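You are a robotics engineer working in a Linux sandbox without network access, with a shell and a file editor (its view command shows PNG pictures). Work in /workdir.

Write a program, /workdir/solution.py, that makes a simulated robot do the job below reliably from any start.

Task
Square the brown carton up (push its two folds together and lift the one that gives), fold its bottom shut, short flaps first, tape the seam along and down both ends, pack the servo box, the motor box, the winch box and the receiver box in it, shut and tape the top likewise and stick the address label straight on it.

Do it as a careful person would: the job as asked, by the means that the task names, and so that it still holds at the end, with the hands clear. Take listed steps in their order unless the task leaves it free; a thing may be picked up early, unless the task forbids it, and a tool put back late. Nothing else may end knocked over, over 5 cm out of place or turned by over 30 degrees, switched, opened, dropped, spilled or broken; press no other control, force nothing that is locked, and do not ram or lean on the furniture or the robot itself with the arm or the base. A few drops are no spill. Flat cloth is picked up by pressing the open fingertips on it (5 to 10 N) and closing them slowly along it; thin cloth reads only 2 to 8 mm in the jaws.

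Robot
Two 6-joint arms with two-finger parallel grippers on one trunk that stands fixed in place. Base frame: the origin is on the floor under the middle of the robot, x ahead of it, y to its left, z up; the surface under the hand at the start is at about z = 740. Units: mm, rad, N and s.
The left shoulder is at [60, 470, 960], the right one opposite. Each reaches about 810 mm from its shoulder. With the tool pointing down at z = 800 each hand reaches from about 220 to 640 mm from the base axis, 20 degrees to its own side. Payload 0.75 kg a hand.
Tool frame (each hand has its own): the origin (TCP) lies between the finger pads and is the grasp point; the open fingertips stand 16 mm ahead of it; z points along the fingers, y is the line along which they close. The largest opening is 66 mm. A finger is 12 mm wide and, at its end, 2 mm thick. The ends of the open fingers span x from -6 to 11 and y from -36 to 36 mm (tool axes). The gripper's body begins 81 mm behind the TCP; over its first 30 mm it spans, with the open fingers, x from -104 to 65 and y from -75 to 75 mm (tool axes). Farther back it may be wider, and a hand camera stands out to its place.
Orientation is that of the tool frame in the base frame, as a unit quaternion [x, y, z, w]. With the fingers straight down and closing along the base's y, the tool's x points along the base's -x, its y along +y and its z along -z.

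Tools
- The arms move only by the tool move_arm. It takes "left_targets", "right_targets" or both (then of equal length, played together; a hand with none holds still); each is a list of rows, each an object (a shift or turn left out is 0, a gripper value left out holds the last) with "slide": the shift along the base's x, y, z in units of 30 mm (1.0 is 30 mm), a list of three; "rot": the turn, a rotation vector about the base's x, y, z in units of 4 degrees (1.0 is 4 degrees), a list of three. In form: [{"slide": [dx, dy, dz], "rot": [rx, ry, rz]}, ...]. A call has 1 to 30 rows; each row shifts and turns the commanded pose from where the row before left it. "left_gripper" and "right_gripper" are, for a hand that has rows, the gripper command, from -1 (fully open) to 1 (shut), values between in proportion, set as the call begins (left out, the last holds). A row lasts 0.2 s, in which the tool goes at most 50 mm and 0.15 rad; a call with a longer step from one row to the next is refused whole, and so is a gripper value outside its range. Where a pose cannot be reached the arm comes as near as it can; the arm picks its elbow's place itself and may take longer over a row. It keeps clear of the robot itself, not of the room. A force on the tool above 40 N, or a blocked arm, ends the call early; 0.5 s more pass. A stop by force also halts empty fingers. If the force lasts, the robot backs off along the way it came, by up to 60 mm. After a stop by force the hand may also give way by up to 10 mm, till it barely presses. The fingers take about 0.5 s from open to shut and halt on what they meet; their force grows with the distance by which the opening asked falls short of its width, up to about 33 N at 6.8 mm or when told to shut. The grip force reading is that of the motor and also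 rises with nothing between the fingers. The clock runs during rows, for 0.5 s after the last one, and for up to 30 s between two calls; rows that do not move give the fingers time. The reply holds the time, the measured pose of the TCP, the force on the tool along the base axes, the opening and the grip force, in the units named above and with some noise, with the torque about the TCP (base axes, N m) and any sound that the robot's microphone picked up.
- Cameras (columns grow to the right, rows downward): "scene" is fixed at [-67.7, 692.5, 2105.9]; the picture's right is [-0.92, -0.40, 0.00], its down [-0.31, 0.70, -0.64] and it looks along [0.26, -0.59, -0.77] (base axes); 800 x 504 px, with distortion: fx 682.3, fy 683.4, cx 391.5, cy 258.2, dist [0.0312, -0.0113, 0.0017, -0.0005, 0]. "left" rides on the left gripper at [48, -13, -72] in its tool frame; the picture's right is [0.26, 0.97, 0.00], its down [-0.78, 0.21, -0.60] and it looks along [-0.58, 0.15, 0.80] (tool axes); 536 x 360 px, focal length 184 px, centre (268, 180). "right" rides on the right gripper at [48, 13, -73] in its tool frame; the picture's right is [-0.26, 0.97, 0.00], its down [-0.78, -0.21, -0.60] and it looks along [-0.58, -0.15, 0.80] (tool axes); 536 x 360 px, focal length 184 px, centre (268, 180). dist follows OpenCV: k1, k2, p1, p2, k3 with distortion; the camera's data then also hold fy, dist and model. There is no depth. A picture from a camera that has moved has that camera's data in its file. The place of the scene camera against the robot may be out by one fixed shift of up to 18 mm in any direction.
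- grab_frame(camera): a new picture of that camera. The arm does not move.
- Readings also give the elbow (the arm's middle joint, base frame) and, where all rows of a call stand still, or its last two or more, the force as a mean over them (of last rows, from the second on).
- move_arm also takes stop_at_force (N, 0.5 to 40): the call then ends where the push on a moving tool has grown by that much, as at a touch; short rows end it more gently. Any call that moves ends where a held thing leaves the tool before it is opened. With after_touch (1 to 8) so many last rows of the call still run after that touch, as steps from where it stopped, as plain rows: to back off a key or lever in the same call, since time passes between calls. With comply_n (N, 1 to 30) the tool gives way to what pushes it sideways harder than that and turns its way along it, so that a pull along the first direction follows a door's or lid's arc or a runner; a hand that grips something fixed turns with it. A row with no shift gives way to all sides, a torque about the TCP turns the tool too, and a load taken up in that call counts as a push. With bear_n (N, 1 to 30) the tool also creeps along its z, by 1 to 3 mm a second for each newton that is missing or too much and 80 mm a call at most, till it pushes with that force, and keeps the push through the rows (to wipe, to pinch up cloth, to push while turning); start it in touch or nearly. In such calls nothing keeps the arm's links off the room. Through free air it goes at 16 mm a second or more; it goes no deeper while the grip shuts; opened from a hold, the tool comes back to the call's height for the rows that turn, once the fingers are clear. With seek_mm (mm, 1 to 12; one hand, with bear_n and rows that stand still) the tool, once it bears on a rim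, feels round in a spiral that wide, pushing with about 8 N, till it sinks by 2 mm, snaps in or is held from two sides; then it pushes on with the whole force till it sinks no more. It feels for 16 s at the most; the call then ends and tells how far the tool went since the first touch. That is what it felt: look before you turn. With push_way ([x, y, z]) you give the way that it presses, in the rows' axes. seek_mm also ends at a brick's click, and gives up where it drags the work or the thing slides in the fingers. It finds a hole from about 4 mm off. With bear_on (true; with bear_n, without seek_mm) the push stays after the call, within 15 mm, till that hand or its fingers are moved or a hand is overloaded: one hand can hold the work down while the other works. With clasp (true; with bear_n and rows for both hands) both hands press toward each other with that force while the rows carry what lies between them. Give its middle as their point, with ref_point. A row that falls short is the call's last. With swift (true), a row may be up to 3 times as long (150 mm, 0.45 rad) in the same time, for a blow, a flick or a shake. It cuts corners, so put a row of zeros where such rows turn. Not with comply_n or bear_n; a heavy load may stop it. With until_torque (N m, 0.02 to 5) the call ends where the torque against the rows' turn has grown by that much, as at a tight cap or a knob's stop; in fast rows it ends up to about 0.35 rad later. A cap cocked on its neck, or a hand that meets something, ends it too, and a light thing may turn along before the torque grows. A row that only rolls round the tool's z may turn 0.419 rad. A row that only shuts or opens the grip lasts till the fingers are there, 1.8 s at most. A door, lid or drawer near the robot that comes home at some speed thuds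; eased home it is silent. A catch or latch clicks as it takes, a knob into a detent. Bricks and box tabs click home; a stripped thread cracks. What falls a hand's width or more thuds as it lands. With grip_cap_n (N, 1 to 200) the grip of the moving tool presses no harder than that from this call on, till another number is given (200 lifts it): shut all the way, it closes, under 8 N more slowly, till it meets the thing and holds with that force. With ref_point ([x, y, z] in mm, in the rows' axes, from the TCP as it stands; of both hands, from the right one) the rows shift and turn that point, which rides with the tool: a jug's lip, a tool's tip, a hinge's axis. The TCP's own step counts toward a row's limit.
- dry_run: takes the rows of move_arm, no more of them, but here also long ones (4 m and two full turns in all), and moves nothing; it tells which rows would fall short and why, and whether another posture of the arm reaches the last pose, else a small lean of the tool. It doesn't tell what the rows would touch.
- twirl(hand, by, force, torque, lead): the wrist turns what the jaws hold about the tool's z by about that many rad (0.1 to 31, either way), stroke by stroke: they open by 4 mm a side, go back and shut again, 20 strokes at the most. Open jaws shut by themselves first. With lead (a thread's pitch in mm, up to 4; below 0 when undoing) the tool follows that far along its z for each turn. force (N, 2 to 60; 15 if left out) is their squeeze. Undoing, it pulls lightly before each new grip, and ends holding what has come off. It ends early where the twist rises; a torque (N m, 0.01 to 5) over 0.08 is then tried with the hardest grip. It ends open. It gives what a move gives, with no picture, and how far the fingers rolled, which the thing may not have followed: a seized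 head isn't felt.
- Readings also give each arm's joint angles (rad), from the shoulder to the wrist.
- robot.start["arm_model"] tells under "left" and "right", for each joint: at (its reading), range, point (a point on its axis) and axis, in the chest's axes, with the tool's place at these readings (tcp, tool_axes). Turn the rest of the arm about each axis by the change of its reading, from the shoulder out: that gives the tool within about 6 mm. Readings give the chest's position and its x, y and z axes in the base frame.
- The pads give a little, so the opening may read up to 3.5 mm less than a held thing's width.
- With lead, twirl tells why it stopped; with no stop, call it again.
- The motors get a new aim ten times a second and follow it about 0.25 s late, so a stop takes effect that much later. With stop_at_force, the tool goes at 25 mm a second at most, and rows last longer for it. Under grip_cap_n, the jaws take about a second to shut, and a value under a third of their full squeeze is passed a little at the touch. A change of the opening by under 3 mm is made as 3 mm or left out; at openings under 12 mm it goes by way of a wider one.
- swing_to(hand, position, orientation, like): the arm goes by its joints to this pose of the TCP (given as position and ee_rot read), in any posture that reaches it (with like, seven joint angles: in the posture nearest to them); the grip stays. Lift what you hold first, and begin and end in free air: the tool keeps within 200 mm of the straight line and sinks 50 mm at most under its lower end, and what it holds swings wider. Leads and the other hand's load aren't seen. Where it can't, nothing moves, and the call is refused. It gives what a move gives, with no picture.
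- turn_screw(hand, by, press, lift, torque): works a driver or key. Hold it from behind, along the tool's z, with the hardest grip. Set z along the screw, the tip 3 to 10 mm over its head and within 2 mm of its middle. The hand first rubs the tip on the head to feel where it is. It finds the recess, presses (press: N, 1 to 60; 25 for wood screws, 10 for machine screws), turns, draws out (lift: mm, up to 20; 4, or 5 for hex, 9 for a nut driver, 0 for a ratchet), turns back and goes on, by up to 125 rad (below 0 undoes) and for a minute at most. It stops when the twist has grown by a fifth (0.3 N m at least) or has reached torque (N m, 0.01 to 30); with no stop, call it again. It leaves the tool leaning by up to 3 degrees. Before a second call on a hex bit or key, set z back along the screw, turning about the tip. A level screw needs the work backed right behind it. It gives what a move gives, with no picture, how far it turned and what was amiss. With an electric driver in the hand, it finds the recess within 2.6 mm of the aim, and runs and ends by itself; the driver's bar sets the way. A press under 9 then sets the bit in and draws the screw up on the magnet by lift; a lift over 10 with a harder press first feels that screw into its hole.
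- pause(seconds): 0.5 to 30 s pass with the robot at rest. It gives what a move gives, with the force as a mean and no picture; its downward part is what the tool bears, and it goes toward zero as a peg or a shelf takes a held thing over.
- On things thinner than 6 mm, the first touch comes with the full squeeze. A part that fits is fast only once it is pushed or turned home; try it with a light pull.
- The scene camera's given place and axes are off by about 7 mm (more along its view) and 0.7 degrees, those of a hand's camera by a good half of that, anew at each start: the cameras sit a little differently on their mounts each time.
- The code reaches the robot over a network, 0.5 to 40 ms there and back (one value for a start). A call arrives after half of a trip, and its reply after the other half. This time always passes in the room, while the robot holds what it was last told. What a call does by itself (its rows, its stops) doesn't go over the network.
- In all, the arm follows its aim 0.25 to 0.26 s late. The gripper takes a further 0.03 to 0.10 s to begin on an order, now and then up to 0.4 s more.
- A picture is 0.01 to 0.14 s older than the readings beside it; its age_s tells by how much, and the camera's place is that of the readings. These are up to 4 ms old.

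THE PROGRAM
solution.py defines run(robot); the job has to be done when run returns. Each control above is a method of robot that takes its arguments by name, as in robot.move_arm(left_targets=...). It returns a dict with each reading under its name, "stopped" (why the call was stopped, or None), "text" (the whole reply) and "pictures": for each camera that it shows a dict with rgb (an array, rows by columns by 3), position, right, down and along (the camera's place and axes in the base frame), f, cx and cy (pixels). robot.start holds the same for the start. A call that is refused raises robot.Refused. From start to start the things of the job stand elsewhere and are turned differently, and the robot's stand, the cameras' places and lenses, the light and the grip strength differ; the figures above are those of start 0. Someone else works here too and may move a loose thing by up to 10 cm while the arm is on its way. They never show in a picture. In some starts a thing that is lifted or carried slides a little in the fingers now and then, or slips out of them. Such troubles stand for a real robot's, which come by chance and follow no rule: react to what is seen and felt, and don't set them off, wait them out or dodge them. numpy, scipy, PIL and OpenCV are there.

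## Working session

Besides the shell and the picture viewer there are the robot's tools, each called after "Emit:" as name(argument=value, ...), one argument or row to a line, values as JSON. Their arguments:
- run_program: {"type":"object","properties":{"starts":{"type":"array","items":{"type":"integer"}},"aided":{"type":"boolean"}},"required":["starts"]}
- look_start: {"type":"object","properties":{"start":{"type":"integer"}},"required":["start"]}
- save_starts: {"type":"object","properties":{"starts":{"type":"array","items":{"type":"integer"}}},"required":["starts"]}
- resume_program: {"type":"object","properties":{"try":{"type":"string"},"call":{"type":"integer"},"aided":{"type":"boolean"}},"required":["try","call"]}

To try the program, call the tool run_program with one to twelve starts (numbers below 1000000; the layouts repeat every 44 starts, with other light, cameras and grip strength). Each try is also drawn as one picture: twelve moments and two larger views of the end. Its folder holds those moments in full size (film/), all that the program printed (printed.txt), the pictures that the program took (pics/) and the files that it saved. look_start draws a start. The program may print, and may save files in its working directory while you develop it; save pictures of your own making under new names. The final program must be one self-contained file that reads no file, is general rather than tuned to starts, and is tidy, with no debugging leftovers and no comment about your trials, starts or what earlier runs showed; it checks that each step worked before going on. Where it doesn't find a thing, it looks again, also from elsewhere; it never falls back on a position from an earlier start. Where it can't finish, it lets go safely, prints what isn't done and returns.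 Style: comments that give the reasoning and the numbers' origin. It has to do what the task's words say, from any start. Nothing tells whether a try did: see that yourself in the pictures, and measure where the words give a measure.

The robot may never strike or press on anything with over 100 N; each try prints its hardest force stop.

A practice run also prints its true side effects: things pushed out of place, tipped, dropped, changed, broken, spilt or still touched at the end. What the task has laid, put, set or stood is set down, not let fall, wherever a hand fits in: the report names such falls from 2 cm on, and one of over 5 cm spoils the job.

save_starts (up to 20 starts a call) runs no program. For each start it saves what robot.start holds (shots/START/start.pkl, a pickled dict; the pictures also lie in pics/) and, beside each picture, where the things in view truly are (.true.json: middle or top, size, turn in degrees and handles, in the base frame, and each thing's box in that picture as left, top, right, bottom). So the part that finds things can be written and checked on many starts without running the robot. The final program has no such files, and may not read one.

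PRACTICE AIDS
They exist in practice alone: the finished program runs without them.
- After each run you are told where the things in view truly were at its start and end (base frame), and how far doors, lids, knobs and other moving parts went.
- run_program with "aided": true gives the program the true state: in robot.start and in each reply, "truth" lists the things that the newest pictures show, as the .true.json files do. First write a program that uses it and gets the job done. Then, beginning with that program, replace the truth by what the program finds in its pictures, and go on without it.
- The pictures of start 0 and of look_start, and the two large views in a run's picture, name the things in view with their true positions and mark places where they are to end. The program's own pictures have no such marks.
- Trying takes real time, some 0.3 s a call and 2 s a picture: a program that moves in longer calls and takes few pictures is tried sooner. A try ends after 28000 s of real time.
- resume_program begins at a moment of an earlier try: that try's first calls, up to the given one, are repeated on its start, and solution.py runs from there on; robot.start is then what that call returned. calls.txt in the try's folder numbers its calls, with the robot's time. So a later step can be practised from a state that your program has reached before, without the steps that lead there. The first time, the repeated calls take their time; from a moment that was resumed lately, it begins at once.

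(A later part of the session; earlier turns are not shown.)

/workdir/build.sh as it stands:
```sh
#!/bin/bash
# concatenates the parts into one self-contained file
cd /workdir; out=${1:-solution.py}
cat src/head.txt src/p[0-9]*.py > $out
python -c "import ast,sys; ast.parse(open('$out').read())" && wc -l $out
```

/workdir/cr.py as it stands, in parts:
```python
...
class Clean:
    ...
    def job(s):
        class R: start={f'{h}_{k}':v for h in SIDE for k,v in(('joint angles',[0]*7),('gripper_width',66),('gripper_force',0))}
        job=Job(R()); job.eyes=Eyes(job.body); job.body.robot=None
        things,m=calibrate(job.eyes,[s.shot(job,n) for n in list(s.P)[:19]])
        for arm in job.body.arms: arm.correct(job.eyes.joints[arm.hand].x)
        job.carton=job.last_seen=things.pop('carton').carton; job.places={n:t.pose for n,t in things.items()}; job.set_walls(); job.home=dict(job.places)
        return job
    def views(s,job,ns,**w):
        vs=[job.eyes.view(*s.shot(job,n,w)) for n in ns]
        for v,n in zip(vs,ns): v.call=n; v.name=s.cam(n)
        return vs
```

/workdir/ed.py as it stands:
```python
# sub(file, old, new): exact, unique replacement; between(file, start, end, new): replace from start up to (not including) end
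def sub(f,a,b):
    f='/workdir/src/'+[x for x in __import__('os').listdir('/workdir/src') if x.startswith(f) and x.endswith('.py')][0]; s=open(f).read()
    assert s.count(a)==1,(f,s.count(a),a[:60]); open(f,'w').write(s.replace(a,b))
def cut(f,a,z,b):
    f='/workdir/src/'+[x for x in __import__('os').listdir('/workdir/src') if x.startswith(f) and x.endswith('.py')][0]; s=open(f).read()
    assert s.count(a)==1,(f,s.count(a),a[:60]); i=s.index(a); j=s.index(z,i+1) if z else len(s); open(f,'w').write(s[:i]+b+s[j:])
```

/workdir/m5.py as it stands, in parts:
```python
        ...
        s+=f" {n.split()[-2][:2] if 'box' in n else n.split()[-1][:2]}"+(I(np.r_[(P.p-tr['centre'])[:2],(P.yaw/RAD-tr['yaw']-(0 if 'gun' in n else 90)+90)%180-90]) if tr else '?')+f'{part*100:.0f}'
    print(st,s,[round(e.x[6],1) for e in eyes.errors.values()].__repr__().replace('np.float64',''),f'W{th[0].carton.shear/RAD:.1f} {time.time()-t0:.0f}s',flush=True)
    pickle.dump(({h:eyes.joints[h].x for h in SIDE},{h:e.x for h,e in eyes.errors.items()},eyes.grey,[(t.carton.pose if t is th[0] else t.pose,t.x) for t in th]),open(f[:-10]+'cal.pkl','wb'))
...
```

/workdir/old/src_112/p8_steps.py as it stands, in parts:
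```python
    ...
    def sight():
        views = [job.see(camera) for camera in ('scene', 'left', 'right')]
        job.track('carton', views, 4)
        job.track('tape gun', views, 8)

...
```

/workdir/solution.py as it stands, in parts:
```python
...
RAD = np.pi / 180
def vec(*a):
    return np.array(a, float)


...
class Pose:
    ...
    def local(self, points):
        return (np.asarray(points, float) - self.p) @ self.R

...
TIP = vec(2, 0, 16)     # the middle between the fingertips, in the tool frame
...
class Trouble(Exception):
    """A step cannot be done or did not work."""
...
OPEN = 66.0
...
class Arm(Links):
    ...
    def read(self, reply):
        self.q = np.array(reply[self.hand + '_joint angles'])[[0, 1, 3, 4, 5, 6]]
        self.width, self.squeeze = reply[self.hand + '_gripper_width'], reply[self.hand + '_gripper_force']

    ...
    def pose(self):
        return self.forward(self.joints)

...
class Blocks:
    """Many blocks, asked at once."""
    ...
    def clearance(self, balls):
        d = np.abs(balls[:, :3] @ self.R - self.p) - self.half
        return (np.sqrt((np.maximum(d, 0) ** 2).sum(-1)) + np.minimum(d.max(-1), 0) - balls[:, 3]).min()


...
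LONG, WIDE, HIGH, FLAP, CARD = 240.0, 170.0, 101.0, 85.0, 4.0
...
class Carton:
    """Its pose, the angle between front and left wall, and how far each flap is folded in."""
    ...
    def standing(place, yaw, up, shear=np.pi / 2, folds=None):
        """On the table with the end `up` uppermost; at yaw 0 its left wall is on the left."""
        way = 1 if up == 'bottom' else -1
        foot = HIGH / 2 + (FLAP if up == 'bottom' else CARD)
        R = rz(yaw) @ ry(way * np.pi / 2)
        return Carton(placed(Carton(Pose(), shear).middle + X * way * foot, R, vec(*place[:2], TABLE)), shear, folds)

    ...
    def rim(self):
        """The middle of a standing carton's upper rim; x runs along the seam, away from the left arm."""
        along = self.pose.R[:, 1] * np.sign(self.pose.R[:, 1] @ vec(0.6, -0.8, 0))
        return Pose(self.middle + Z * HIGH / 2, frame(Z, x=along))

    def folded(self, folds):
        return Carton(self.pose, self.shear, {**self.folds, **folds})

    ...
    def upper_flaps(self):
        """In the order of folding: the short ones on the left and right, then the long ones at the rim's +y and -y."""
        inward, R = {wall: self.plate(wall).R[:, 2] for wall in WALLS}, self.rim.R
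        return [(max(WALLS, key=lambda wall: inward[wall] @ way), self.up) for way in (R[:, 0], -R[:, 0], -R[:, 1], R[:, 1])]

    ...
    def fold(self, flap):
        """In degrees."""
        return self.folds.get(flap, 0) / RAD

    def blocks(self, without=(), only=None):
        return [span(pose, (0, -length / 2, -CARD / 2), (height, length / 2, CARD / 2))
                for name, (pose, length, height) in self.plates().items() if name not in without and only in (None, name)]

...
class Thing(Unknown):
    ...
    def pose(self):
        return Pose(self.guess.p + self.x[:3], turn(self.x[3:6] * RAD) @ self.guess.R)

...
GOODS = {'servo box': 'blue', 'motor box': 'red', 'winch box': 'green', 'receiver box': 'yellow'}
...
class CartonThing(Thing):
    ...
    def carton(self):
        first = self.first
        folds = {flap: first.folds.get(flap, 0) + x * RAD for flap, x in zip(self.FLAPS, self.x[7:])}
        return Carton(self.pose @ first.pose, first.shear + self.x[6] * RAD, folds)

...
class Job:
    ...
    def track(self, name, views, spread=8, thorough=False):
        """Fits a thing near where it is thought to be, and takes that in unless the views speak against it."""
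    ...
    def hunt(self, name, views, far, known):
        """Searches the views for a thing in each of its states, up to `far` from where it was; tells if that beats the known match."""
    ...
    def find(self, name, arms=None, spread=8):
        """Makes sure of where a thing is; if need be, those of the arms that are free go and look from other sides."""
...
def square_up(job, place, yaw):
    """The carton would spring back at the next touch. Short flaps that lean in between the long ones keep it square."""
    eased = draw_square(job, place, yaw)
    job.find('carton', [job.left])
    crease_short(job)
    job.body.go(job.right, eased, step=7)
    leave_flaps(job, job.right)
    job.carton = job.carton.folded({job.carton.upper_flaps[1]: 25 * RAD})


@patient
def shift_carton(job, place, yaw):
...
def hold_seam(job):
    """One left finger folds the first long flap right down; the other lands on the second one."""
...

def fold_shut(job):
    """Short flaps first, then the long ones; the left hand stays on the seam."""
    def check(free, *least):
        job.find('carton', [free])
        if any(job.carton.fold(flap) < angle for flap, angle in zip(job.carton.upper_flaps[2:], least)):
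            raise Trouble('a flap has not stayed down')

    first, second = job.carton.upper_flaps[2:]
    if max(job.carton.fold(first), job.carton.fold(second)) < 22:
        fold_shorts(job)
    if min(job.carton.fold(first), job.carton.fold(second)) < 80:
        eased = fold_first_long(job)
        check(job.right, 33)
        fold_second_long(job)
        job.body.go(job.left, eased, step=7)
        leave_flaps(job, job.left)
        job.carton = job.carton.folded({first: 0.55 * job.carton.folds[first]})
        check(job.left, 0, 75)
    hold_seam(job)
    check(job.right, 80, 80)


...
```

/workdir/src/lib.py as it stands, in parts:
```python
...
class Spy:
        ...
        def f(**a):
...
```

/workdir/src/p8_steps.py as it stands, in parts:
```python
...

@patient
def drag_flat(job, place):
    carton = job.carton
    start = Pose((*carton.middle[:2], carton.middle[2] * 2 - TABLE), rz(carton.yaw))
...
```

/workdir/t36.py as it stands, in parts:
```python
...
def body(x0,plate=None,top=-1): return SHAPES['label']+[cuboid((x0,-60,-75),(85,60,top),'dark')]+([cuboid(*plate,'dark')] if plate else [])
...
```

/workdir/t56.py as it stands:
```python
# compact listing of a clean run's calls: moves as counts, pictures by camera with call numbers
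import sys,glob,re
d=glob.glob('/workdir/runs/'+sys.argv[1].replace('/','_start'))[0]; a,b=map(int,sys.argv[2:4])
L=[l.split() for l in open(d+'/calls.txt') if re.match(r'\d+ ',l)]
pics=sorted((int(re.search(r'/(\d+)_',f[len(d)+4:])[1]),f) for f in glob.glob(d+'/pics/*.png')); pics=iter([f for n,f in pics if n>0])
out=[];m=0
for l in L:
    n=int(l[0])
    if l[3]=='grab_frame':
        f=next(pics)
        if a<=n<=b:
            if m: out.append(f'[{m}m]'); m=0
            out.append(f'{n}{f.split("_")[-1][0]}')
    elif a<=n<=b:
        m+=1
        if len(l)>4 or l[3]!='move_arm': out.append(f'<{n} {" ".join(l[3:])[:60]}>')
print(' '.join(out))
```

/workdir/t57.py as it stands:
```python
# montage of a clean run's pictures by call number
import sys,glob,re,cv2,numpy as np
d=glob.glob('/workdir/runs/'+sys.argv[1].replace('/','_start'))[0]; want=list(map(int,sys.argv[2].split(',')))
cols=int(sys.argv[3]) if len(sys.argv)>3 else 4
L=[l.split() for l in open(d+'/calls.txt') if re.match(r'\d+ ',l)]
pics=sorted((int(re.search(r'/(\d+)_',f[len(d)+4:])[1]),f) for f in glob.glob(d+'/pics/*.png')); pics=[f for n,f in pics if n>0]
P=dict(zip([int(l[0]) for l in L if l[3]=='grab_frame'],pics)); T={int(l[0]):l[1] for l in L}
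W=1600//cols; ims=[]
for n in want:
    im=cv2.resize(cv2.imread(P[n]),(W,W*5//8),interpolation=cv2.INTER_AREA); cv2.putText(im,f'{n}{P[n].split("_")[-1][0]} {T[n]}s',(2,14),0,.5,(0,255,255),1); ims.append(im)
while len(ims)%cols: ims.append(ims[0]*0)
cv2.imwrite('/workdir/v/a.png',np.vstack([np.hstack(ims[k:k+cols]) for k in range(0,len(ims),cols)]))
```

View /workdir/v/a.png

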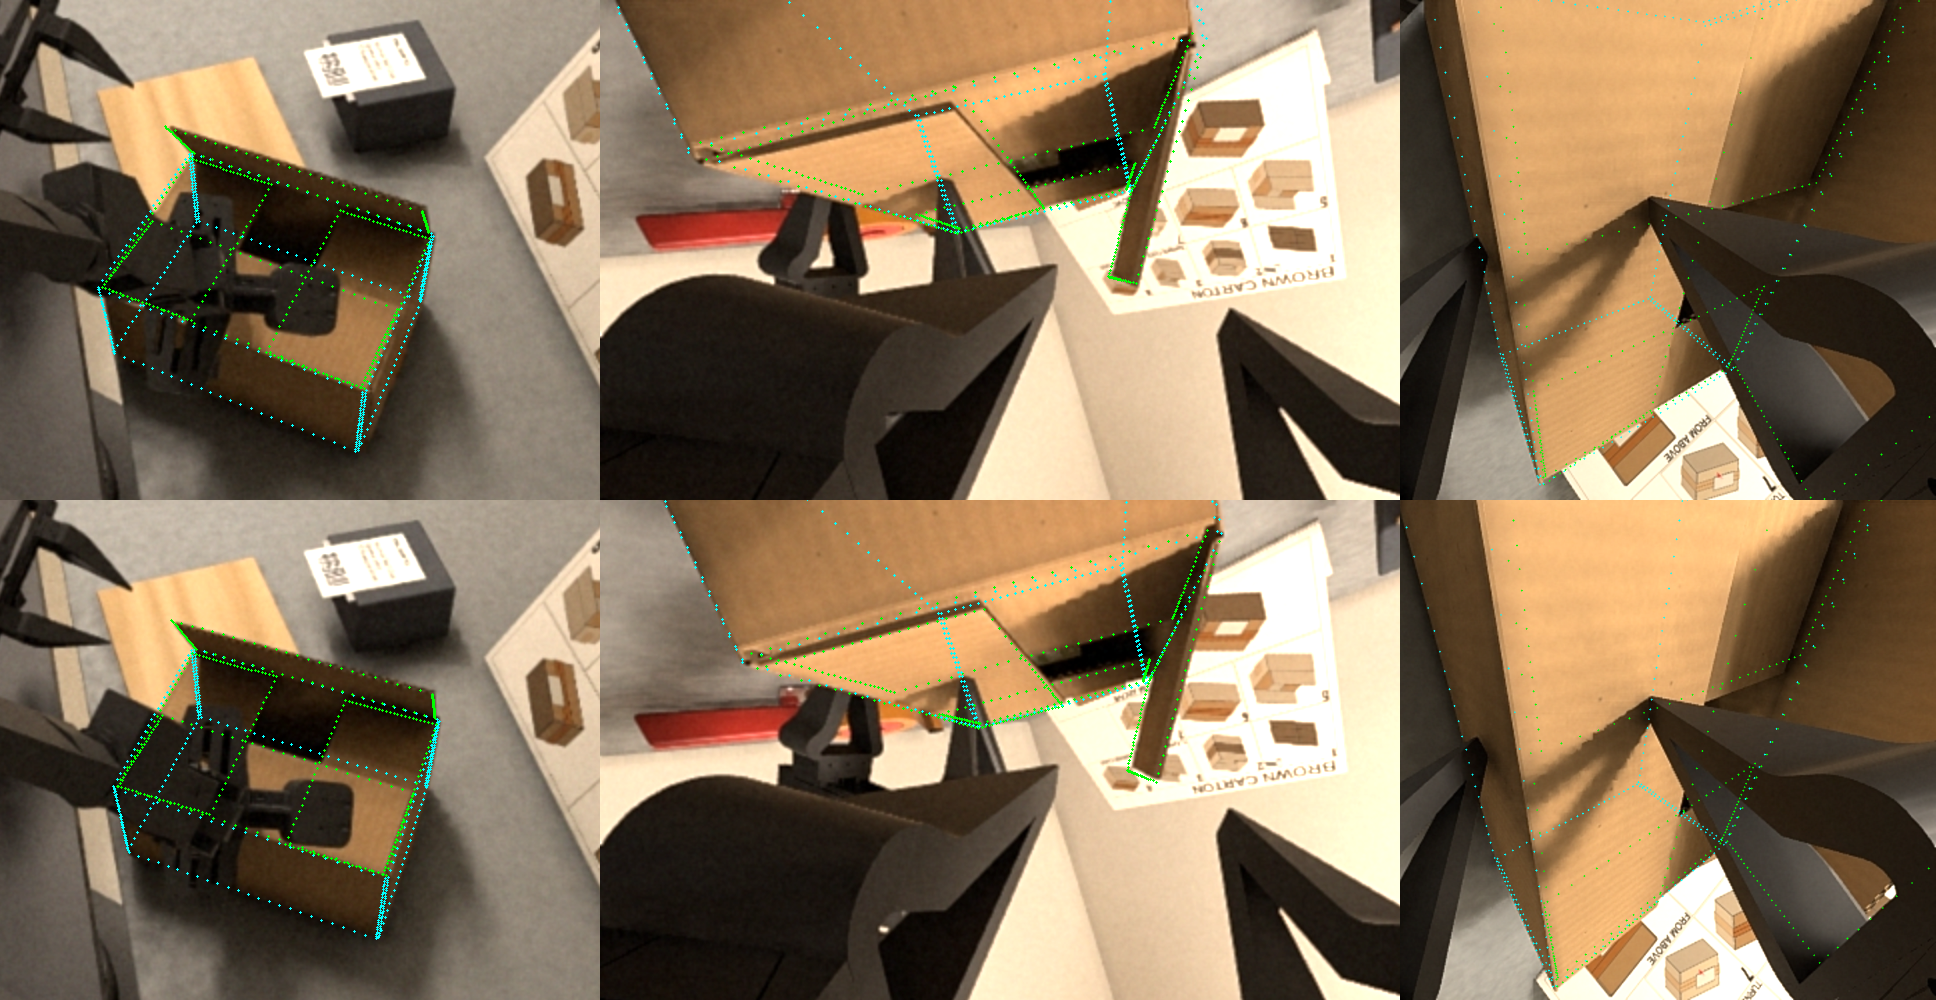

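```bash
cd /workdir && sed -n '685,690p;725,730p;765,770p;965,972p' runs/132_start36/calls.txt | tr '\n' ';'; echo; sed -n 1560,1572p solution.py; cat > t59.py <<'EOF'
from cr import *
from multiprocessing import Pool
c=Clean('132/36'); job=c.job()
job.taped={'bottom'}; job.sealed={'bottom'}
for n in GOODS: job.places.pop(n)
def one(a):
    n,sr,seed=a
    rng=np.random.default_rng(seed)
    c.sign={n+1:1,n+2:sr}
    base=Carton.standing(vec(352,-216)+rng.normal(0,4,2),(52+rng.normal(0,1.5))*RAD,'top'); f=base.upper_flaps
    job.carton=job.last_seen=base.folded({f[0]:np.pi/2,f[1]:np.pi/2,f[2]:25*RAD,f[3]:90*RAD})
    vs=c.views(job,[n,n+1,n+2],left=36); out=[]
    for _ in range(2):
        m=job.track('carton',vs,8,True)
        if m.part<0.75 and job.hunt('carton',vs,130,m): m=job.track('carton',vs,8,True); out.append('hunt')
        balls=np.vstack([arm.balls() for arm in job.body.arms])
        gaps=[round(Blocks(job.carton.folded({f[3]:x*RAD}).blocks(only=f[3])).clearance(balls),1) for x in(90,58,25)]
        out.append((round(m.part,2),round(m.support),[round(job.carton.fold(x)) for x in job.carton.upper_flaps],gaps))
    return a,out
with Pool(4) as p:
    for r in p.imap(one,[(n,sr,s) for n in(725,765,847) for sr in(1,-1) for s in(0,1)]): print(r)
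EOF
OMP_NUM_THREADS=1 timeout 280 python t59.py | sed 's/np.float64//g'
```

```text
685 956.9 s grab_frame;686 956.9 s grab_frame;687 956.9 s grab_frame;688 959.5 s move_arm;689 960.2 s move_arm;690 962.3 s move_arm;725 1012.5 s grab_frame;726 1012.5 s grab_frame;727 1012.5 s grab_frame;728 1015.1 s move_arm;729 1015.8 s move_arm;730 1018.0 s move_arm;765 1071.2 s grab_frame;766 1071.3 s grab_frame;767 1071.3 s grab_frame;768 1073.8 s move_arm;769 1074.5 s move_arm;770 1076.6 s move_arm;965 1351.5 s grab_frame;966 1351.6 s grab_frame;967 1351.6 s grab_frame;968 1354.2 s move_arm;969 1357.1 s move_arm;970 1357.1 s grab_frame;971 1357.2 s grab_frame;972 1357.2 s grab_frame;
    def confirm(self, name, *plans):
        """Looks once more from the beginning of the plans, and gives their paths, shifted with the thing."""
        before, match = self.pose(name), self.track(name, self.glance(name), 5)
        if match.refuted:
            self.find(name, [plan.arm for plan in plans])
            raise Moved
        if max(np.divide(before.gap(self.pose(name)), (8, 6 * RAD))) > 1:
            raise Moved
        return [[self.pose(name) @ before.inv() @ pose for pose in plan.path] for plan in plans]

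    # ---- moving among them

    def plan(self, arm, options, keep=None, work=None, **more):
((725, 1, 0), [((0.66), 266, [90, 90, 30, 93], [(-2.3), (-7.9), (-9.9)]), ((0.65), 228, [90, 91, 30, 93], [(-2.3), (-7.8), (-9.7)])])
((725, 1, 1), [((0.66), 256, [90, 90, 30, 93], [(-2.3), (-7.6), (-9.5)]), ((0.65), 226, [90, 91, 30, 93], [(-2.3), (-7.8), (-9.8)])])
((725, -1, 0), [((0.56), 194, [90, 90, 25, 90], [(-3.2), (-8.1), (-10.2)]), ((0.56), 198, [90, 90, 25, 90], [(-3.2), (-8.1), (-10.2)])])
((725, -1, 1), [((0.56), 194, [90, 90, 25, 90], [(-3.2), (-6.9), (-12.7)]), ((0.56), 190, [90, 90, 25, 90], [(-3.2), (-6.9), (-12.7)])])
((765, 1, 0), [((0.65), 232, [90, 90, 30, 93], [(-2.3), (-7.6), (-9.1)]), ((0.65), 208, [90, 91, 30, 93], [(-2.3), (-7.5), (-8.9)])])
((765, 1, 1), [((0.66), 228, [90, 90, 30, 92], [(-2.3), (-7.5), (-8.9)]), ((0.65), 200, [90, 91, 30, 93], [(-2.3), (-7.5), (-8.9)])])
((765, -1, 0), [((0.59), 216, [90, 90, 25, 90], [(-3.3), (-7.3), (-12.2)]), ((0.59), 211, [90, 90, 25, 90], [(-3.3), (-7.3), (-12.2)])])
((765, -1, 1), [((0.58), 218, [90, 90, 25, 90], [(-3.3), (-7.9), (-10.2)]), ((0.58), 212, [90, 90, 25, 90], [(-3.3), (-7.9), (-10.2)])])
((847, 1, 0), [((0.65), 222, [90, 90, 30, 92], [(-2.8), (-7.9), (-9.9)]), ((0.66), 198, [90, 90, 31, 93], [(-2.8), (-8.0), (-10.1)])])
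((847, 1, 1), [((0.65), 210, [90, 90, 31, 92], [(-2.8), (-8.0), (-10.1)]), ((0.66), 197, [90, 90, 31, 93], [(-2.8), (-8.0), (-10.1)])])
((847, -1, 0), [((0.58), 238, [90, 90, 25, 90], [(-3.2), (-6.0), (-10.5)]), ((0.58), 240, [90, 90, 25, 90], [(-3.2), (-6.0), (-10.5)])])
((847, -1, 1), [((0.57), 234, [90, 90, 25, 90], [(-3.2), (-8.1), (-11.9)]), ((0.57), 232, [90, 90, 25, 90], [(-3.2), (-8.1), (-11.9)])])
```

```bash
cd /workdir && python t56.py 132/36 20 215; echo; python t56.py 132/36 336 640; grep -n "^WIDE\|^LONG\|^FLAP\|LONG, WIDE\|^OPEN" solution.py; grep -n "was stopped" solution.py; ls runs/132_start36 runs/132_start36/film
```

```text
[1m] 21r [1m] 23r [1m] 25r [1m] 27r [1m] 29r [1m] 31r [1m] 33r [1m] 35r 36s [1m] 38r 39s 40r [9m] 50s 51l 52r [5m] 58s 59l 60r [10m] 71s 72l 73r [8m] 82s 83l 84r [19m] 104s 105r [1m] 107r [2m] 110l [2m] 113s 114l 115r [7m] 123s 124l 125r 126s 127l 128r [7m] 136s 137l 138r [7m] 146s 147l 148r [2m] 151s 152l 153r [5m] 159s 160l 161r [4m] 166s 167l 168r [2m] 171s 172l 173r [5m] 179s 180l 181r [5m] 187s 188l 189r [3m] 193s 194l 195r [6m] 202s 203l 204r [2m] 207s 208l 209r [5m] 215s

336s 337l 338r 339s 340l 341r [3m] 345s 346l 347r [5m] 353s 354l 355r <358 swing_to> [4m] 360s 361l 362r [26m] 389s 390l 391r [4m] 396s 397l 398r [6m] 405s 406l 407r 408s [2m] 411r [5m] 417s 418l [3m] 422s 423l [1m] 425s 426l [6m] 433s 434l [4m] 439s 440l 441r [5m] 447s 448l 449r [4m] 454s 455l 456r 457s 458l 459r [8m] 468s 469l 470r 471s 472l 473r 474s 475l 476r [2m] 479r [4m] 484s 485l 486r [4m] 491s 492l 493r [2m] 496s 497l 498r 499s 500l 501r [7m] 509s 510l 511r 512s 513l 514r 515s 516l [2m] 519r [1m] 521l [1m] 523r [2m] 526s 527l 528r [3m] 532s 533l 534r [1m] 536s 537l 538r 539s 540l 541r [5m] 547s 548l 549r 550s 551l 552r 553s 554l [2m] 557r [2m] 560s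 561l [5m] 567s 568l [2m] 571s 572l [6m] 579s 580l [7m] 588s 589l 590r [4m] 595s 596l 597r [2m] 600s 601l 602r 603s 604l 605r [5m] 611s 612l 613r 614s 615l 616r 617s 618l 619r [3m] 623s 624l 625r [6m] 632s 633l 634r
210:OPEN = 66.0
468:LONG, WIDE, HIGH, FLAP, CARD = 240.0, 170.0, 101.0, 85.0, 4.0
388:            raise Trouble('the %s hand was stopped or lost its hold' % arm.hand)
393:            raise Trouble('the %s hand was stopped' % arm.hand)
runs/132_start36:
calls.txt
film
film.png
pics
printed.txt
solution.py

runs/132_start36/film:
00_0s.png
01_800s.png
02_906s.png
03_1100s.png
04_1185s.png
05_1296s.png
06_1340s.png
07_1401s.png
08_1505s.png
09_1548s.png
10_1562s.png
11_1630s.png
```

```bash
cd /workdir && sed -n 372,425p solution.py; python t57.py 132/36 58,71,72,73,82,83,84,104,105,107,110,113 4
```

```text
            at = to
        return self.play(tracks, **options)

    def go(self, arm, *path, within=None, **options):
        """Moves one arm; with `within` it then corrects till it is that near (mm)."""
        stopped = self.move({arm: path}, **options)
        for _ in range(4 if within else 0):
            d, a = arm.pose.gap(path[-1])
            if stopped or (d < within and a < within / 150):
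                break
            stopped = self.move({arm: [path[-1]]})
        return stopped

    def carry(self, arm, path, within=2, **options):
        """Moves a hand that holds something."""
        if self.go(arm, *path, within=within, **options):
            raise Trouble('the %s hand was stopped or lost its hold' % arm.hand)

    def push(self, arm, path, **options):
        """Moves one arm against something that holds it back."""
        if self.move({arm: path}, press=[arm], **options):
            raise Trouble('the %s hand was stopped' % arm.hand)

    def turn_wrist_over(self, arm):
        """Next to a straight wrist the tool's poses do not tell its two rolls apart, so this goes by the joints."""
        q = arm.q * vec(1, 1, 1, 1, -1, 1)
        to = arm.told.forward(q)
        self.call('swing_to', hand=arm.hand, position=to.p.tolist(), orientation=Rot.from_matrix(to.R).as_quat().tolist(),
                  like=np.insert(q, 2, 0).tolist())
        arm.goal, arm.lag = arm.pose, q - arm.q + arm.sag(arm.q)
        if np.abs(q - arm.q).max() > 0.2:
            raise Trouble('the %s wrist does not turn over' % arm.hand)

    def hands(self, widths, **options):
        """Sets the openings while the arms stand still."""
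        call = {}
        for arm, width in widths.items():
            if width != arm.asked or options:
                arm.asked = width
                call[arm.hand + '_targets'] = [{'slide': [0, 0, 0]}] * 3
                call[arm.hand + '_gripper'] = float(np.clip(1 - 2 * width / OPEN, -1, 1))
        if call:
            self.call('move_arm', **call, **options)

    def grip(self, arm, width, **options):
        self.hands({arm: width}, **options)
        return arm.width

# ---------------------------------------------------------------- what is in the way

class Block:
    """A box: pose of its middle and its half sizes."""

    def __init__(self, pose, size):
```

View /workdir/v/a.png

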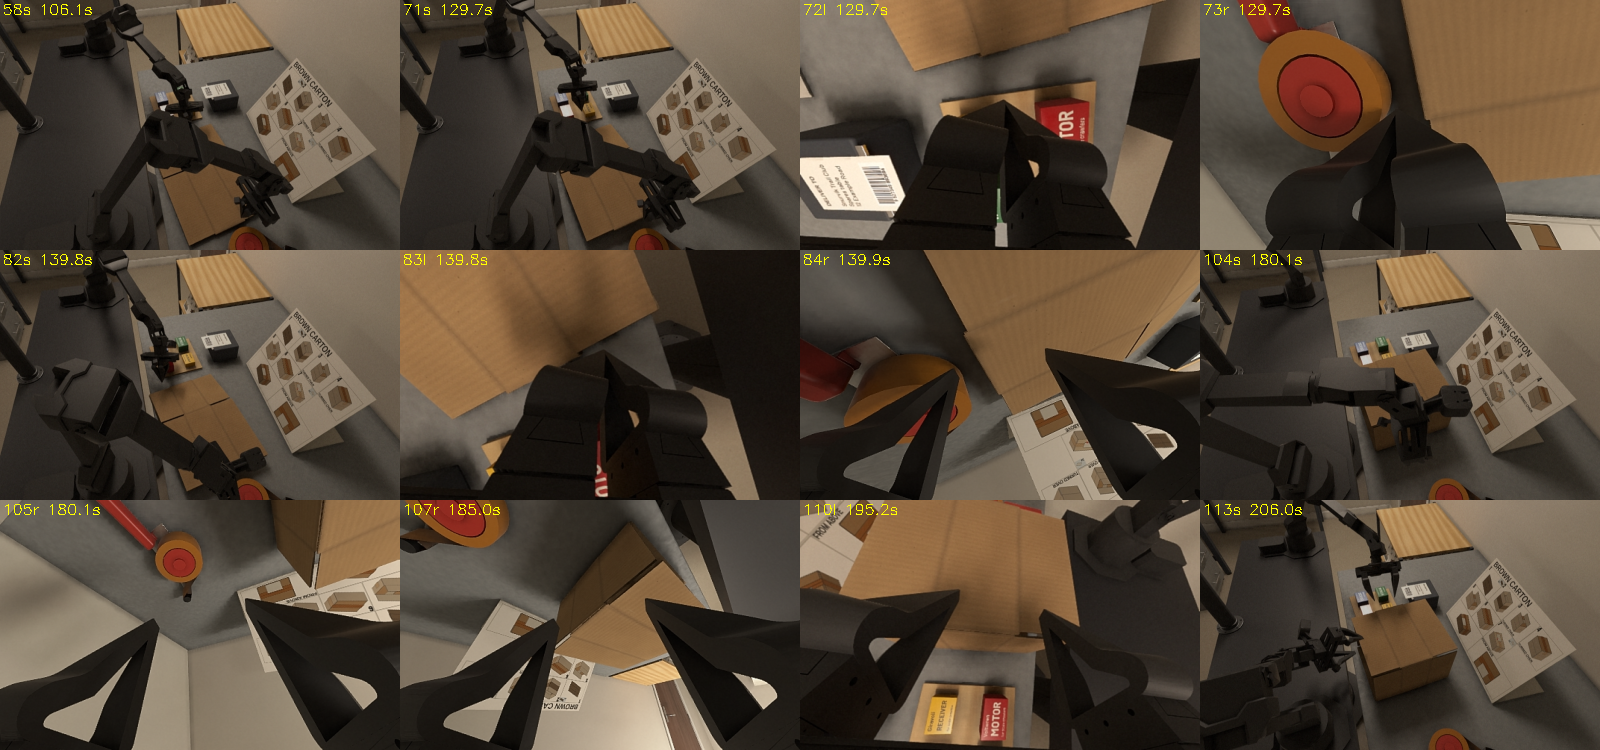

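```bash
cd /workdir && python - <<'EOF'
from ed import *
sub('p8','''def fold_shut(job):
    """Short flaps first, then the long ones; the left hand stays on the seam."""
    def check(free, *least):
        job.find('carton', [free])
        if any(job.carton.fold(flap) < angle for flap, angle in zip(job.carton.upper_flaps[2:], least)):
            raise Trouble('a flap has not stayed down')
''','''def felt_down(job):
    """Whether the upper right fingertip bears at the rim's height, where nothing but the folded last flap could carry it."""
    tips = [job.carton.rim.local(job.right.pose(TIP + Y * side * OPEN / 2)) for side in (1, -1)]
    _, y, z = max(tips, key=lambda tip: tip[2])
    return -WIDE / 2 < y < 0 and abs(z) < 10      # on a flap that is 15 degrees short it would be 13 mm higher


def fold_shut(job):
    """Short flaps first, then the long ones; the left hand stays on the seam."""
    def check(least, *flaps):
        if min(map(job.carton.fold, flaps)) < least:
            raise Trouble('a flap has not stayed down')
''')
sub('p8','''        check(job.right, 33)
''','''        job.find('carton', [job.right])
        check(33, first)
''')
sub('p8','''        check(job.left, 0, 75)
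    hold_seam(job)
    check(job.right, 80, 80)
''','''        job.find('carton', [job.left])
        if felt_down(job):      # the hand hides much of the flap that it holds, so touch counts for more than sight
            job.carton = job.carton.folded({second: np.pi / 2})
        check(75, second)
    hold_seam(job)
    job.find('carton', [job.right])
    check(80, first, second)
''')
EOF
./build.sh; diff old/clean_131.py solution.py; cat mk.sh; grep -n "fold_shut" src/*.py *.py | grep -v "^solution"
```

```text
2935 solution.py
2097a2098,2104
> def felt_down(job):
>     """Whether the upper right fingertip bears at the rim's height, where nothing but the folded last flap could carry it."""
>     tips = [job.carton.rim.local(job.right.pose(TIP + Y * side * OPEN / 2)) for side in (1, -1)]
>     _, y, z = max(tips, key=lambda tip: tip[2])
>     return -WIDE / 2 < y < 0 and abs(z) < 10      # on a flap that is 15 degrees short it would be 13 mm higher
> 
> 
2100,2102c2107,2108
<     def check(free, *least):
<         job.find('carton', [free])
<         if any(job.carton.fold(flap) < angle for flap, angle in zip(job.carton.upper_flaps[2:], least)):
---
>     def check(least, *flaps):
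>         if min(map(job.carton.fold, flaps)) < least:
2110c2116,2117
<         check(job.right, 33)
---
>         job.find('carton', [job.right])
>         check(33, first)
2115c2122,2125
<         check(job.left, 0, 75)
---
>         job.find('carton', [job.left])
>         if felt_down(job):      # the hand hides much of the flap that it holds, so touch counts for more than sight
>             job.carton = job.carton.folded({second: np.pi / 2})
>         check(75, second)
2117c2127,2128
<     check(job.right, 80, 80)
---
>     job.find('carton', [job.right])
>     check(80, first, second)
# mk.sh first,last starts... : the mock on two cores, only what is odd
st=$1; shift; f(){ ST=$st python mock.py "$@" 2>&1 | awk '/^[0-9]+ t[0-9]+ /{step=$3; next} /^ *[0-9]+ (track|hunt)|^Once|^The label|room 0 .*q5 -|room [5-9] .*slack ([2-9][0-9]|1[0-9][0-9]|[2-9][0-9][0-9])|arms 1[01] apart/{next} {gsub(/  +/," "); sub(/!![0-9]+ [a-z_]+:/,"!!"); l=(/DONE|FAILED/ ? $0 : "   " step ":" $0); if(l!=p) print l; p=l}'; }
h=$(($#/2)); f "${@:1:h}" > /tmp/a & f "${@:h+1}" > /tmp/b; wait; cat /tmp/a /tmp/b | cut -c1-130
src/p8_steps.py:477:def fold_shut(job):
src/p8_steps.py:763:    fold_shut(job)
t25.py:13:                    g=gap(A[h].forward(r[4][h][2]),r[3][h+'_gripper_width']); k=(h[0],[x for x in r[5] if x[0] not in('shut_and_tape','fold_shut')][:1] and [x for x in r[5] if x[0] not in('shut_and_tape','fold_shut')][0][0] or '')
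```

```bash
cd /workdir && cp old/src_131/p8_steps.py src/p8_steps.py && python - <<'EOF'
from ed import *
sub('p8','''@patient
def hold_seam(job):
''','''def check_second_long(job):
    """The right hand hides much of the flap that it holds, so touch counts for more than sight.

    At the rim's height only the folded flap can carry the upper fingertip; with the flap 15 degrees
    short, it would be 13 mm higher.
    """
    job.find('carton', [job.left])
    K, flap = job.carton.rim, job.carton.upper_flaps[3]
    _, y, z = max((K.local(job.right.pose(TIP + Y * side * OPEN / 2)) for side in (1, -1)), key=lambda tip: tip[2])
    if -WIDE / 2 < y < 0 and abs(z) < 10:
        job.carton = job.carton.folded({flap: np.pi / 2})
    elif job.carton.fold(flap) < 75:
        raise Trouble('the last flap has not gone down')


@patient
def hold_seam(job):
''')
sub('p8','''        check(job.left, 0, 75)
''','''        check_second_long(job)
''')
EOF
./build.sh; diff old/clean_131.py solution.py; time timeout 200 bash mk.sh 1,2 3 7; cmp solution.py <(cat solution.py) ; ./build.sh
```

```text
2939 solution.py
2076a2077,2091
> def check_second_long(job):
>     """The right hand hides much of the flap that it holds, so touch counts for more than sight.
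> 
>     At the rim's height only the folded flap can carry the upper fingertip; with the flap 15 degrees
>     short, it would be 13 mm higher.
>     """
>     job.find('carton', [job.left])
>     K, flap = job.carton.rim, job.carton.upper_flaps[3]
>     _, y, z = max((K.local(job.right.pose(TIP + Y * side * OPEN / 2)) for side in (1, -1)), key=lambda tip: tip[2])
>     if -WIDE / 2 < y < 0 and abs(z) < 10:
>         job.carton = job.carton.folded({flap: np.pi / 2})
>     elif job.carton.fold(flap) < 75:
>         raise Trouble('the last flap has not gone down')
> 
> 
2115c2130
<         check(job.left, 0, 75)
---
>         check_second_long(job)
3 DONE 42 calls 107 s; cpu 2
7 DONE 42 calls 108 s; cpu 2
2939 solution.py
real	0m2.873s
user	0m5.485s
sys	0m0.112s
```

```bash
cd /workdir && time timeout 280 bash mk.sh 1,10 3 7 11 15; ./build.sh; cp solution.py old/clean_133.py; rm -rf old/src_133; cp -r src old/src_133; python -c "import ast;ast.parse(open('solution.py').read())"
```

```text
   run_tape: MOCK: arms 9 apart at 125
   run_tape: MOCK: arms 7 apart at 348
3 DONE 405 calls 928 s; cpu 18
   run_tape: MOCK: arms 9 apart at 125
   run_tape: MOCK: arms 9 apart at 338
7 DONE 398 calls 914 s; cpu 14
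   run_tape: MOCK: arms 9 apart at 125
   run_tape: MOCK: arms 9 apart at 337
11 DONE 394 calls 911 s; cpu 15
   run_tape: MOCK: arms 7 apart at 127
   run_tape: MOCK: arms 9 apart at 314
15 DONE 375 calls 876 s; cpu 12
2939 solution.py
real	0m33.031s
user	1m0.275s
sys	0m0.073s
```

Emit:
run_program(
  starts=[40,73,74,80],
)

```text
start 40: the program ran to its end; ended at 1393 s after 996 calls; force stops 0; side effects: none; picture: runs/133_start40/film.png
truly, at the start (base frame, mm): brown carton middle [495.0, -198.0, 742.0], turned -90.0 degrees; servo box middle [393.0, 107.0, 765.0], turned -90.0 degrees; brown carton inside top [450.0, -198.0, 828.0], turned -90.0 degrees; motor box middle [393.0, 7.0, 769.0], turned -90.0 degrees; winch box middle [487.0, 107.0, 767.0], turned -90.0 degrees; receiver box middle [487.0, 7.0, 761.0], turned -90.0 degrees; address label middle [619.0, 32.0, 815.0], turned -90.0 degrees; goods board middle [440.0, 57.0, 744.0], turned -90.0 degrees; brown carton left bottom flap middle [405.0, -163.0, 749.0], turned to 0.0 degrees (shut 90.0, open 0.0); brown carton front bottom flap middle [401.0, -198.0, 742.0], turned to 0.0 degrees (shut 90.0, open 0.0); brown carton left wall middle [495.0, -163.0, 749.0], turned to 2.0 degrees (shut 90.0, open 0.0); brown carton back bottom flap middle [401.0, -368.0, 752.0], turned to 0.0 degrees (shut 90.0, open 0.0); brown carton back wall middle [495.0, -368.0, 752.0], turned to 178.0 degrees (shut 90.0, open 0.0); label feeder middle [645.0, 32.0, 777.0], turned -90.0 degrees; brown carton left top flap middle [585.0, -163.0, 749.0], turned to 0.0 degrees (shut 90.0, open 0.0); brown carton front top flap middle [589.0, -198.0, 742.0], turned to 0.0 degrees (shut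 90.0, open 0.0)
truly, at the end (base frame, mm): brown carton middle [480.0, -142.0, 792.0], turned -39.0 degrees; address label middle [455.0, -179.0, 845.0], turned -128.0 degrees; brown carton back top flap middle [402.0, -246.0, 843.0], turned to 89.8 degrees (shut 90.0, open 0.0); brown carton back wall middle [375.0, -280.0, 792.0], turned to 91.7 degrees (shut 90.0, open 0.0); red tape gun middle [529.0, -601.0, 769.0], turned 11.0 degrees; brown carton right top flap middle [488.0, -261.0, 839.0], turned to 89.9 degrees (shut 90.0, open 0.0); brown carton right wall middle [522.0, -287.0, 792.0], turned to 88.3 degrees (shut 90.0, open 0.0); brown carton left top flap middle [367.0, -161.0, 839.0], turned to 89.9 degrees (shut 90.0, open 0.0); brown carton front top flap middle [453.0, -175.0, 843.0], turned to 90.2 degrees (shut 90.0, open 0.0)
truly, parts that move: brown carton left bottom flap turns from 90 (shut) to 0 (open) degrees: 0 at the start, -37.6 to 96.3 on the way, 89.7 at the end; brown carton front bottom flap turns from 90 (shut) to 0 (open) degrees: 0 at the start, -1.6 to 90.3 on the way, 90 at the end; brown carton left wall turns from 90 (shut) to 0 (open) degrees: 2 at the start, 2 to 112.1 on the way, 88.3 at the end; brown carton back bottom flap turns from 90 (shut) to 0 (open) degrees: 0 at the start, -14.4 to 90.3 on the way, 90 at the end; brown carton back wall turns from 90 (shut) to 0 (open) degrees: 178 at the start, 45 to 178 on the way, 91.7 at the end; brown carton left top flap turns from 90 (shut) to 0 (open) degrees: 0 at the start, -0.1 to 90.3 on the way, 89.9 at the end; brown carton front top flap turns from 90 (shut) to 0 (open) degrees: 0 at the start, -13 to 90.3 on the way, 90.2 at the end; brown carton back top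 flap turns from 90 (shut) to 0 (open) degrees: 0 at the start, -0.1 to 90.3 on the way, 89.8 at the end
The label lies 4 mm from the middle of its flap and 0 degrees from straight.

start 73: the program ran to its end; ended at 1818 s after 1337 calls; force stops 0; side effects: none; picture: runs/133_start73/film.png
truly, at the start (base frame, mm): servo box middle [390.0, 145.0, 765.0], turned -92.0 degrees; brown carton inside top [419.0, -172.0, 828.0], turned -90.0 degrees; motor box middle [386.0, 45.0, 769.0], turned -92.0 degrees; winch box middle [484.0, 141.0, 767.0], turned -92.0 degrees; receiver box middle [480.0, 41.0, 761.0], turned -92.0 degrees; address label middle [627.0, 86.0, 815.0], turned -86.0 degrees; brown carton back wall middle [463.0, -342.0, 752.0], turned to 178.0 degrees (shut 90.0, open 0.0); brown carton right wall middle [463.0, -378.0, 745.0], turned to 2.0 degrees (shut 90.0, open 0.0); brown carton back top flap middle [557.0, -343.0, 752.0], turned to 0.0 degrees (shut 90.0, open 0.0); brown carton back bottom flap middle [370.0, -342.0, 752.0], turned to 0.0 degrees (shut 90.0, open 0.0); brown carton right top flap middle [553.0, -378.0, 745.0], turned to -0.0 degrees (shut 90.0, open 0.0); brown carton right bottom flap middle [373.0, -377.0, 745.0], turned to -0.0 degrees (shut 90.0, open 0.0); goods board middle [435.0, 93.0, 744.0], turned -92.0 degrees; brown carton front top flap middle [558.0, -173.0, 742.0], turned to 0.0 degrees (shut 90.0, open 0.0); brown carton left wall middle [464.0, -137.0, 749.0], turned to 2.0 degrees (shut 90.0, open 0.0); brown carton front bottom flap middle [370.0, -172.0, 742.0], turned to 0.0 degrees (shut 90.0, open 0.0)
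truly, at the end (base frame, mm): brown carton middle [492.0, -125.0, 792.0], turned -37.0 degrees; address label middle [469.0, -164.0, 845.0], turned -127.0 degrees; red tape gun middle [533.0, -553.0, 769.0], turned 25.0 degrees; brown carton back top flap middle [417.0, -233.0, 843.0], turned to 89.9 degrees (shut 90.0, open 0.0); brown carton back wall middle [391.0, -267.0, 792.0], turned to 91.8 degrees (shut 90.0, open 0.0); brown carton right top flap middle [503.0, -245.0, 839.0], turned to 89.9 degrees (shut 90.0, open 0.0); brown carton right wall middle [539.0, -270.0, 792.0], turned to 88.2 degrees (shut 90.0, open 0.0); brown carton left top flap middle [379.0, -148.0, 839.0], turned to 89.9 degrees (shut 90.0, open 0.0); brown carton front top flap middle [466.0, -160.0, 843.0], turned to 90.2 degrees (shut 90.0, open 0.0)
truly, parts that move: brown carton back wall turns from 90 (shut) to 0 (open) degrees: 178 at the start, 45 to 178 on the way, 91.8 at the end; brown carton right wall turns from 90 (shut) to 0 (open) degrees: 2 at the start, 2 to 135 on the way, 88.2 at the end; brown carton back top flap turns from 90 (shut) to 0 (open) degrees: 0 at the start, 0 to 90.3 on the way, 89.9 at the end; brown carton back bottom flap turns from 90 (shut) to 0 (open) degrees: 0 at the start, -15.3 to 90.3 on the way, 90 at the end; brown carton right top flap turns from 90 (shut) to 0 (open) degrees: -0 at the start, -0 to 102.7 on the way, 89.9 at the end; brown carton right bottom flap turns from 90 (shut) to 0 (open) degrees: -0 at the start, -0.6 to 107.9 on the way, 89.7 at the end; brown carton front top flap turns from 90 (shut) to 0 (open) degrees: 0 at the start, -16.9 to 90.3 on the way, 90.2 at the end; brown carton left wall turns from 90 (shut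) to 0 (open) degrees: 2 at the start, 2 to 135 on the way, 88.2 at the end
The label lies 4 mm from the middle of its flap and 0 degrees from straight.

start 74: the program ran to its end; ended at 1235 s after 915 calls; force stops 0; side effects: none; picture: runs/133_start74/film.png
truly, at the start (base frame, mm): brown carton middle [443.0, -186.0, 742.0], turned -87.0 degrees; servo box middle [386.0, 167.0, 765.0], turned -95.0 degrees; brown carton inside top [399.0, -188.0, 828.0], turned -87.0 degrees; motor box middle [377.0, 67.0, 769.0], turned -95.0 degrees; winch box middle [480.0, 158.0, 767.0], turned -95.0 degrees; receiver box middle [470.0, 58.0, 761.0], turned -95.0 degrees; address label middle [630.0, 96.0, 815.0], turned -86.0 degrees; brown carton back wall middle [451.0, -355.0, 752.0], turned to 178.0 degrees (shut 90.0, open 0.0); brown carton back top flap middle [545.0, -351.0, 752.0], turned to 0.0 degrees (shut 90.0, open 0.0); brown carton left wall middle [442.0, -151.0, 749.0], turned to 2.0 degrees (shut 90.0, open 0.0); brown carton back bottom flap middle [357.0, -360.0, 752.0], turned to 0.0 degrees (shut 90.0, open 0.0); brown carton front top flap middle [537.0, -181.0, 742.0], turned to 0.0 degrees (shut 90.0, open 0.0); brown carton left top flap middle [531.0, -147.0, 749.0], turned to 0.0 degrees (shut 90.0, open 0.0); brown carton front bottom flap middle [349.0, -190.0, 742.0], turned to 0.0 degrees (shut 90.0, open 0.0); brown carton left bottom flap middle [352.0, -155.0, 749.0], turned to 0.0 degrees (shut 90.0, open 0.0); goods board middle [428.0, 112.0, 744.0], turned -95.0 degrees
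truly, at the end (base frame, mm): brown carton middle [481.0, -80.0, 792.0], turned -40.0 degrees; address label middle [458.0, -119.0, 845.0], turned -128.0 degrees; red tape gun middle [592.0, -548.0, 769.0], turned 4.0 degrees; brown carton back wall middle [374.0, -217.0, 792.0], turned to 91.7 degrees (shut 90.0, open 0.0); brown carton back top flap middle [402.0, -184.0, 843.0], turned to 89.8 degrees (shut 90.0, open 0.0); brown carton right top flap middle [488.0, -200.0, 839.0], turned to 89.9 degrees (shut 90.0, open 0.0); brown carton right wall middle [522.0, -226.0, 792.0], turned to 88.3 degrees (shut 90.0, open 0.0)
truly, parts that move: brown carton back wall turns from 90 (shut) to 0 (open) degrees: 178 at the start, 45 to 178 on the way, 91.7 at the end; brown carton back top flap turns from 90 (shut) to 0 (open) degrees: 0 at the start, 0 to 90.3 on the way, 89.8 at the end; brown carton left wall turns from 90 (shut) to 0 (open) degrees: 2 at the start, 2 to 135 on the way, 88.3 at the end; brown carton back bottom flap turns from 90 (shut) to 0 (open) degrees: 0 at the start, -14.8 to 90.3 on the way, 90 at the end; brown carton front top flap turns from 90 (shut) to 0 (open) degrees: 0 at the start, -17.8 to 90.3 on the way, 90.2 at the end; brown carton left top flap turns from 90 (shut) to 0 (open) degrees: 0 at the start, 0 to 92.9 on the way, 89.9 at the end; brown carton front bottom flap turns from 90 (shut) to 0 (open) degrees: 0 at the start, -2.3 to 90.3 on the way, 90 at the end; brown carton left bottom flap turns from 90 (shut) to 0 (open) degrees: 0 at the start, -26.9 to 99.6 on the way, 89.7 at the end
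The label lies 6 mm from the middle of its flap and 1 degrees from straight.

start 80: the program ran to its end; ended at 1269 s after 903 calls; force stops 2, the hardest at 40 N; side effects: none; picture: runs/133_start80/film.png
truly, at the start (base frame, mm): brown carton middle [346.0, -206.0, 742.0], turned -80.0 degrees; servo box middle [285.0, 92.0, 765.0], turned -86.0 degrees; brown carton inside top [302.0, -214.0, 828.0], turned -80.0 degrees; motor box middle [292.0, -8.0, 769.0], turned -86.0 degrees; winch box middle [379.0, 98.0, 767.0], turned -86.0 degrees; receiver box middle [386.0, -2.0, 761.0], turned -86.0 degrees; address label middle [519.0, 32.0, 815.0], turned -90.0 degrees; brown carton back top flap middle [469.0, -356.0, 752.0], turned to 0.0 degrees (shut 90.0, open 0.0); brown carton back wall middle [377.0, -373.0, 752.0], turned to 178.0 degrees (shut 90.0, open 0.0); brown carton front top flap middle [438.0, -189.0, 742.0], turned to 0.0 degrees (shut 90.0, open 0.0); goods board middle [336.0, 45.0, 744.0], turned -86.0 degrees; leaflet middle [719.0, -283.0, 873.0], turned -91.0 degrees; brown carton left top flap middle [428.0, -156.0, 749.0], turned to 0.0 degrees (shut 90.0, open 0.0); brown carton back bottom flap middle [284.0, -390.0, 752.0], turned to 0.0 degrees (shut 90.0, open 0.0); brown carton left wall middle [340.0, -172.0, 749.0], turned to 2.0 degrees (shut 90.0, open 0.0); label feeder middle [545.0, 32.0, 777.0], turned -90.0 degrees
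truly, at the end (base frame, mm): brown carton middle [407.0, -151.0, 792.0], turned -37.0 degrees; address label middle [381.0, -187.0, 845.0], turned -127.0 degrees; red tape gun middle [397.0, -604.0, 769.0], turned 7.0 degrees; brown carton back top flap middle [330.0, -257.0, 843.0], turned to 89.8 degrees (shut 90.0, open 0.0); brown carton right top flap middle [418.0, -269.0, 839.0], turned to 90.0 degrees (shut 90.0, open 0.0); brown carton back wall middle [304.0, -291.0, 792.0], turned to 90.7 degrees (shut 90.0, open 0.0); brown carton right wall middle [452.0, -295.0, 792.0], turned to 89.3 degrees (shut 90.0, open 0.0); brown carton front top flap middle [381.0, -186.0, 843.0], turned to 90.2 degrees (shut 90.0, open 0.0); brown carton left top flap middle [293.0, -174.0, 839.0], turned to 89.9 degrees (shut 90.0, open 0.0)
truly, parts that move: brown carton back top flap turns from 90 (shut) to 0 (open) degrees: 0 at the start, 0 to 90.3 on the way, 89.8 at the end; brown carton back wall turns from 90 (shut) to 0 (open) degrees: 178 at the start, 45 to 178 on the way, 90.7 at the end; brown carton front top flap turns from 90 (shut) to 0 (open) degrees: 0 at the start, -17.6 to 90.3 on the way, 90.2 at the end; brown carton left top flap turns from 90 (shut) to 0 (open) degrees: 0 at the start, 0 to 97.7 on the way, 89.9 at the end; brown carton back bottom flap turns from 90 (shut) to 0 (open) degrees: 0 at the start, -15.1 to 90.3 on the way, 90 at the end; brown carton left wall turns from 90 (shut) to 0 (open) degrees: 2 at the start, 2 to 107.2 on the way, 89.3 at the end; brown carton front bottom flap turns from 90 (shut) to 0 (open) degrees: 0 at the start, -1 to 90.3 on the way, 90 at the end; brown carton left bottom flap turns from 90 (shut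) to 0 (open) degrees: 0 at the start, -41.1 to 98.3 on the way, 89.7 at the end
Once more, as the right hand was stopped.
The label lies 1 mm from the middle of its flap and 0 degrees from straight.
```

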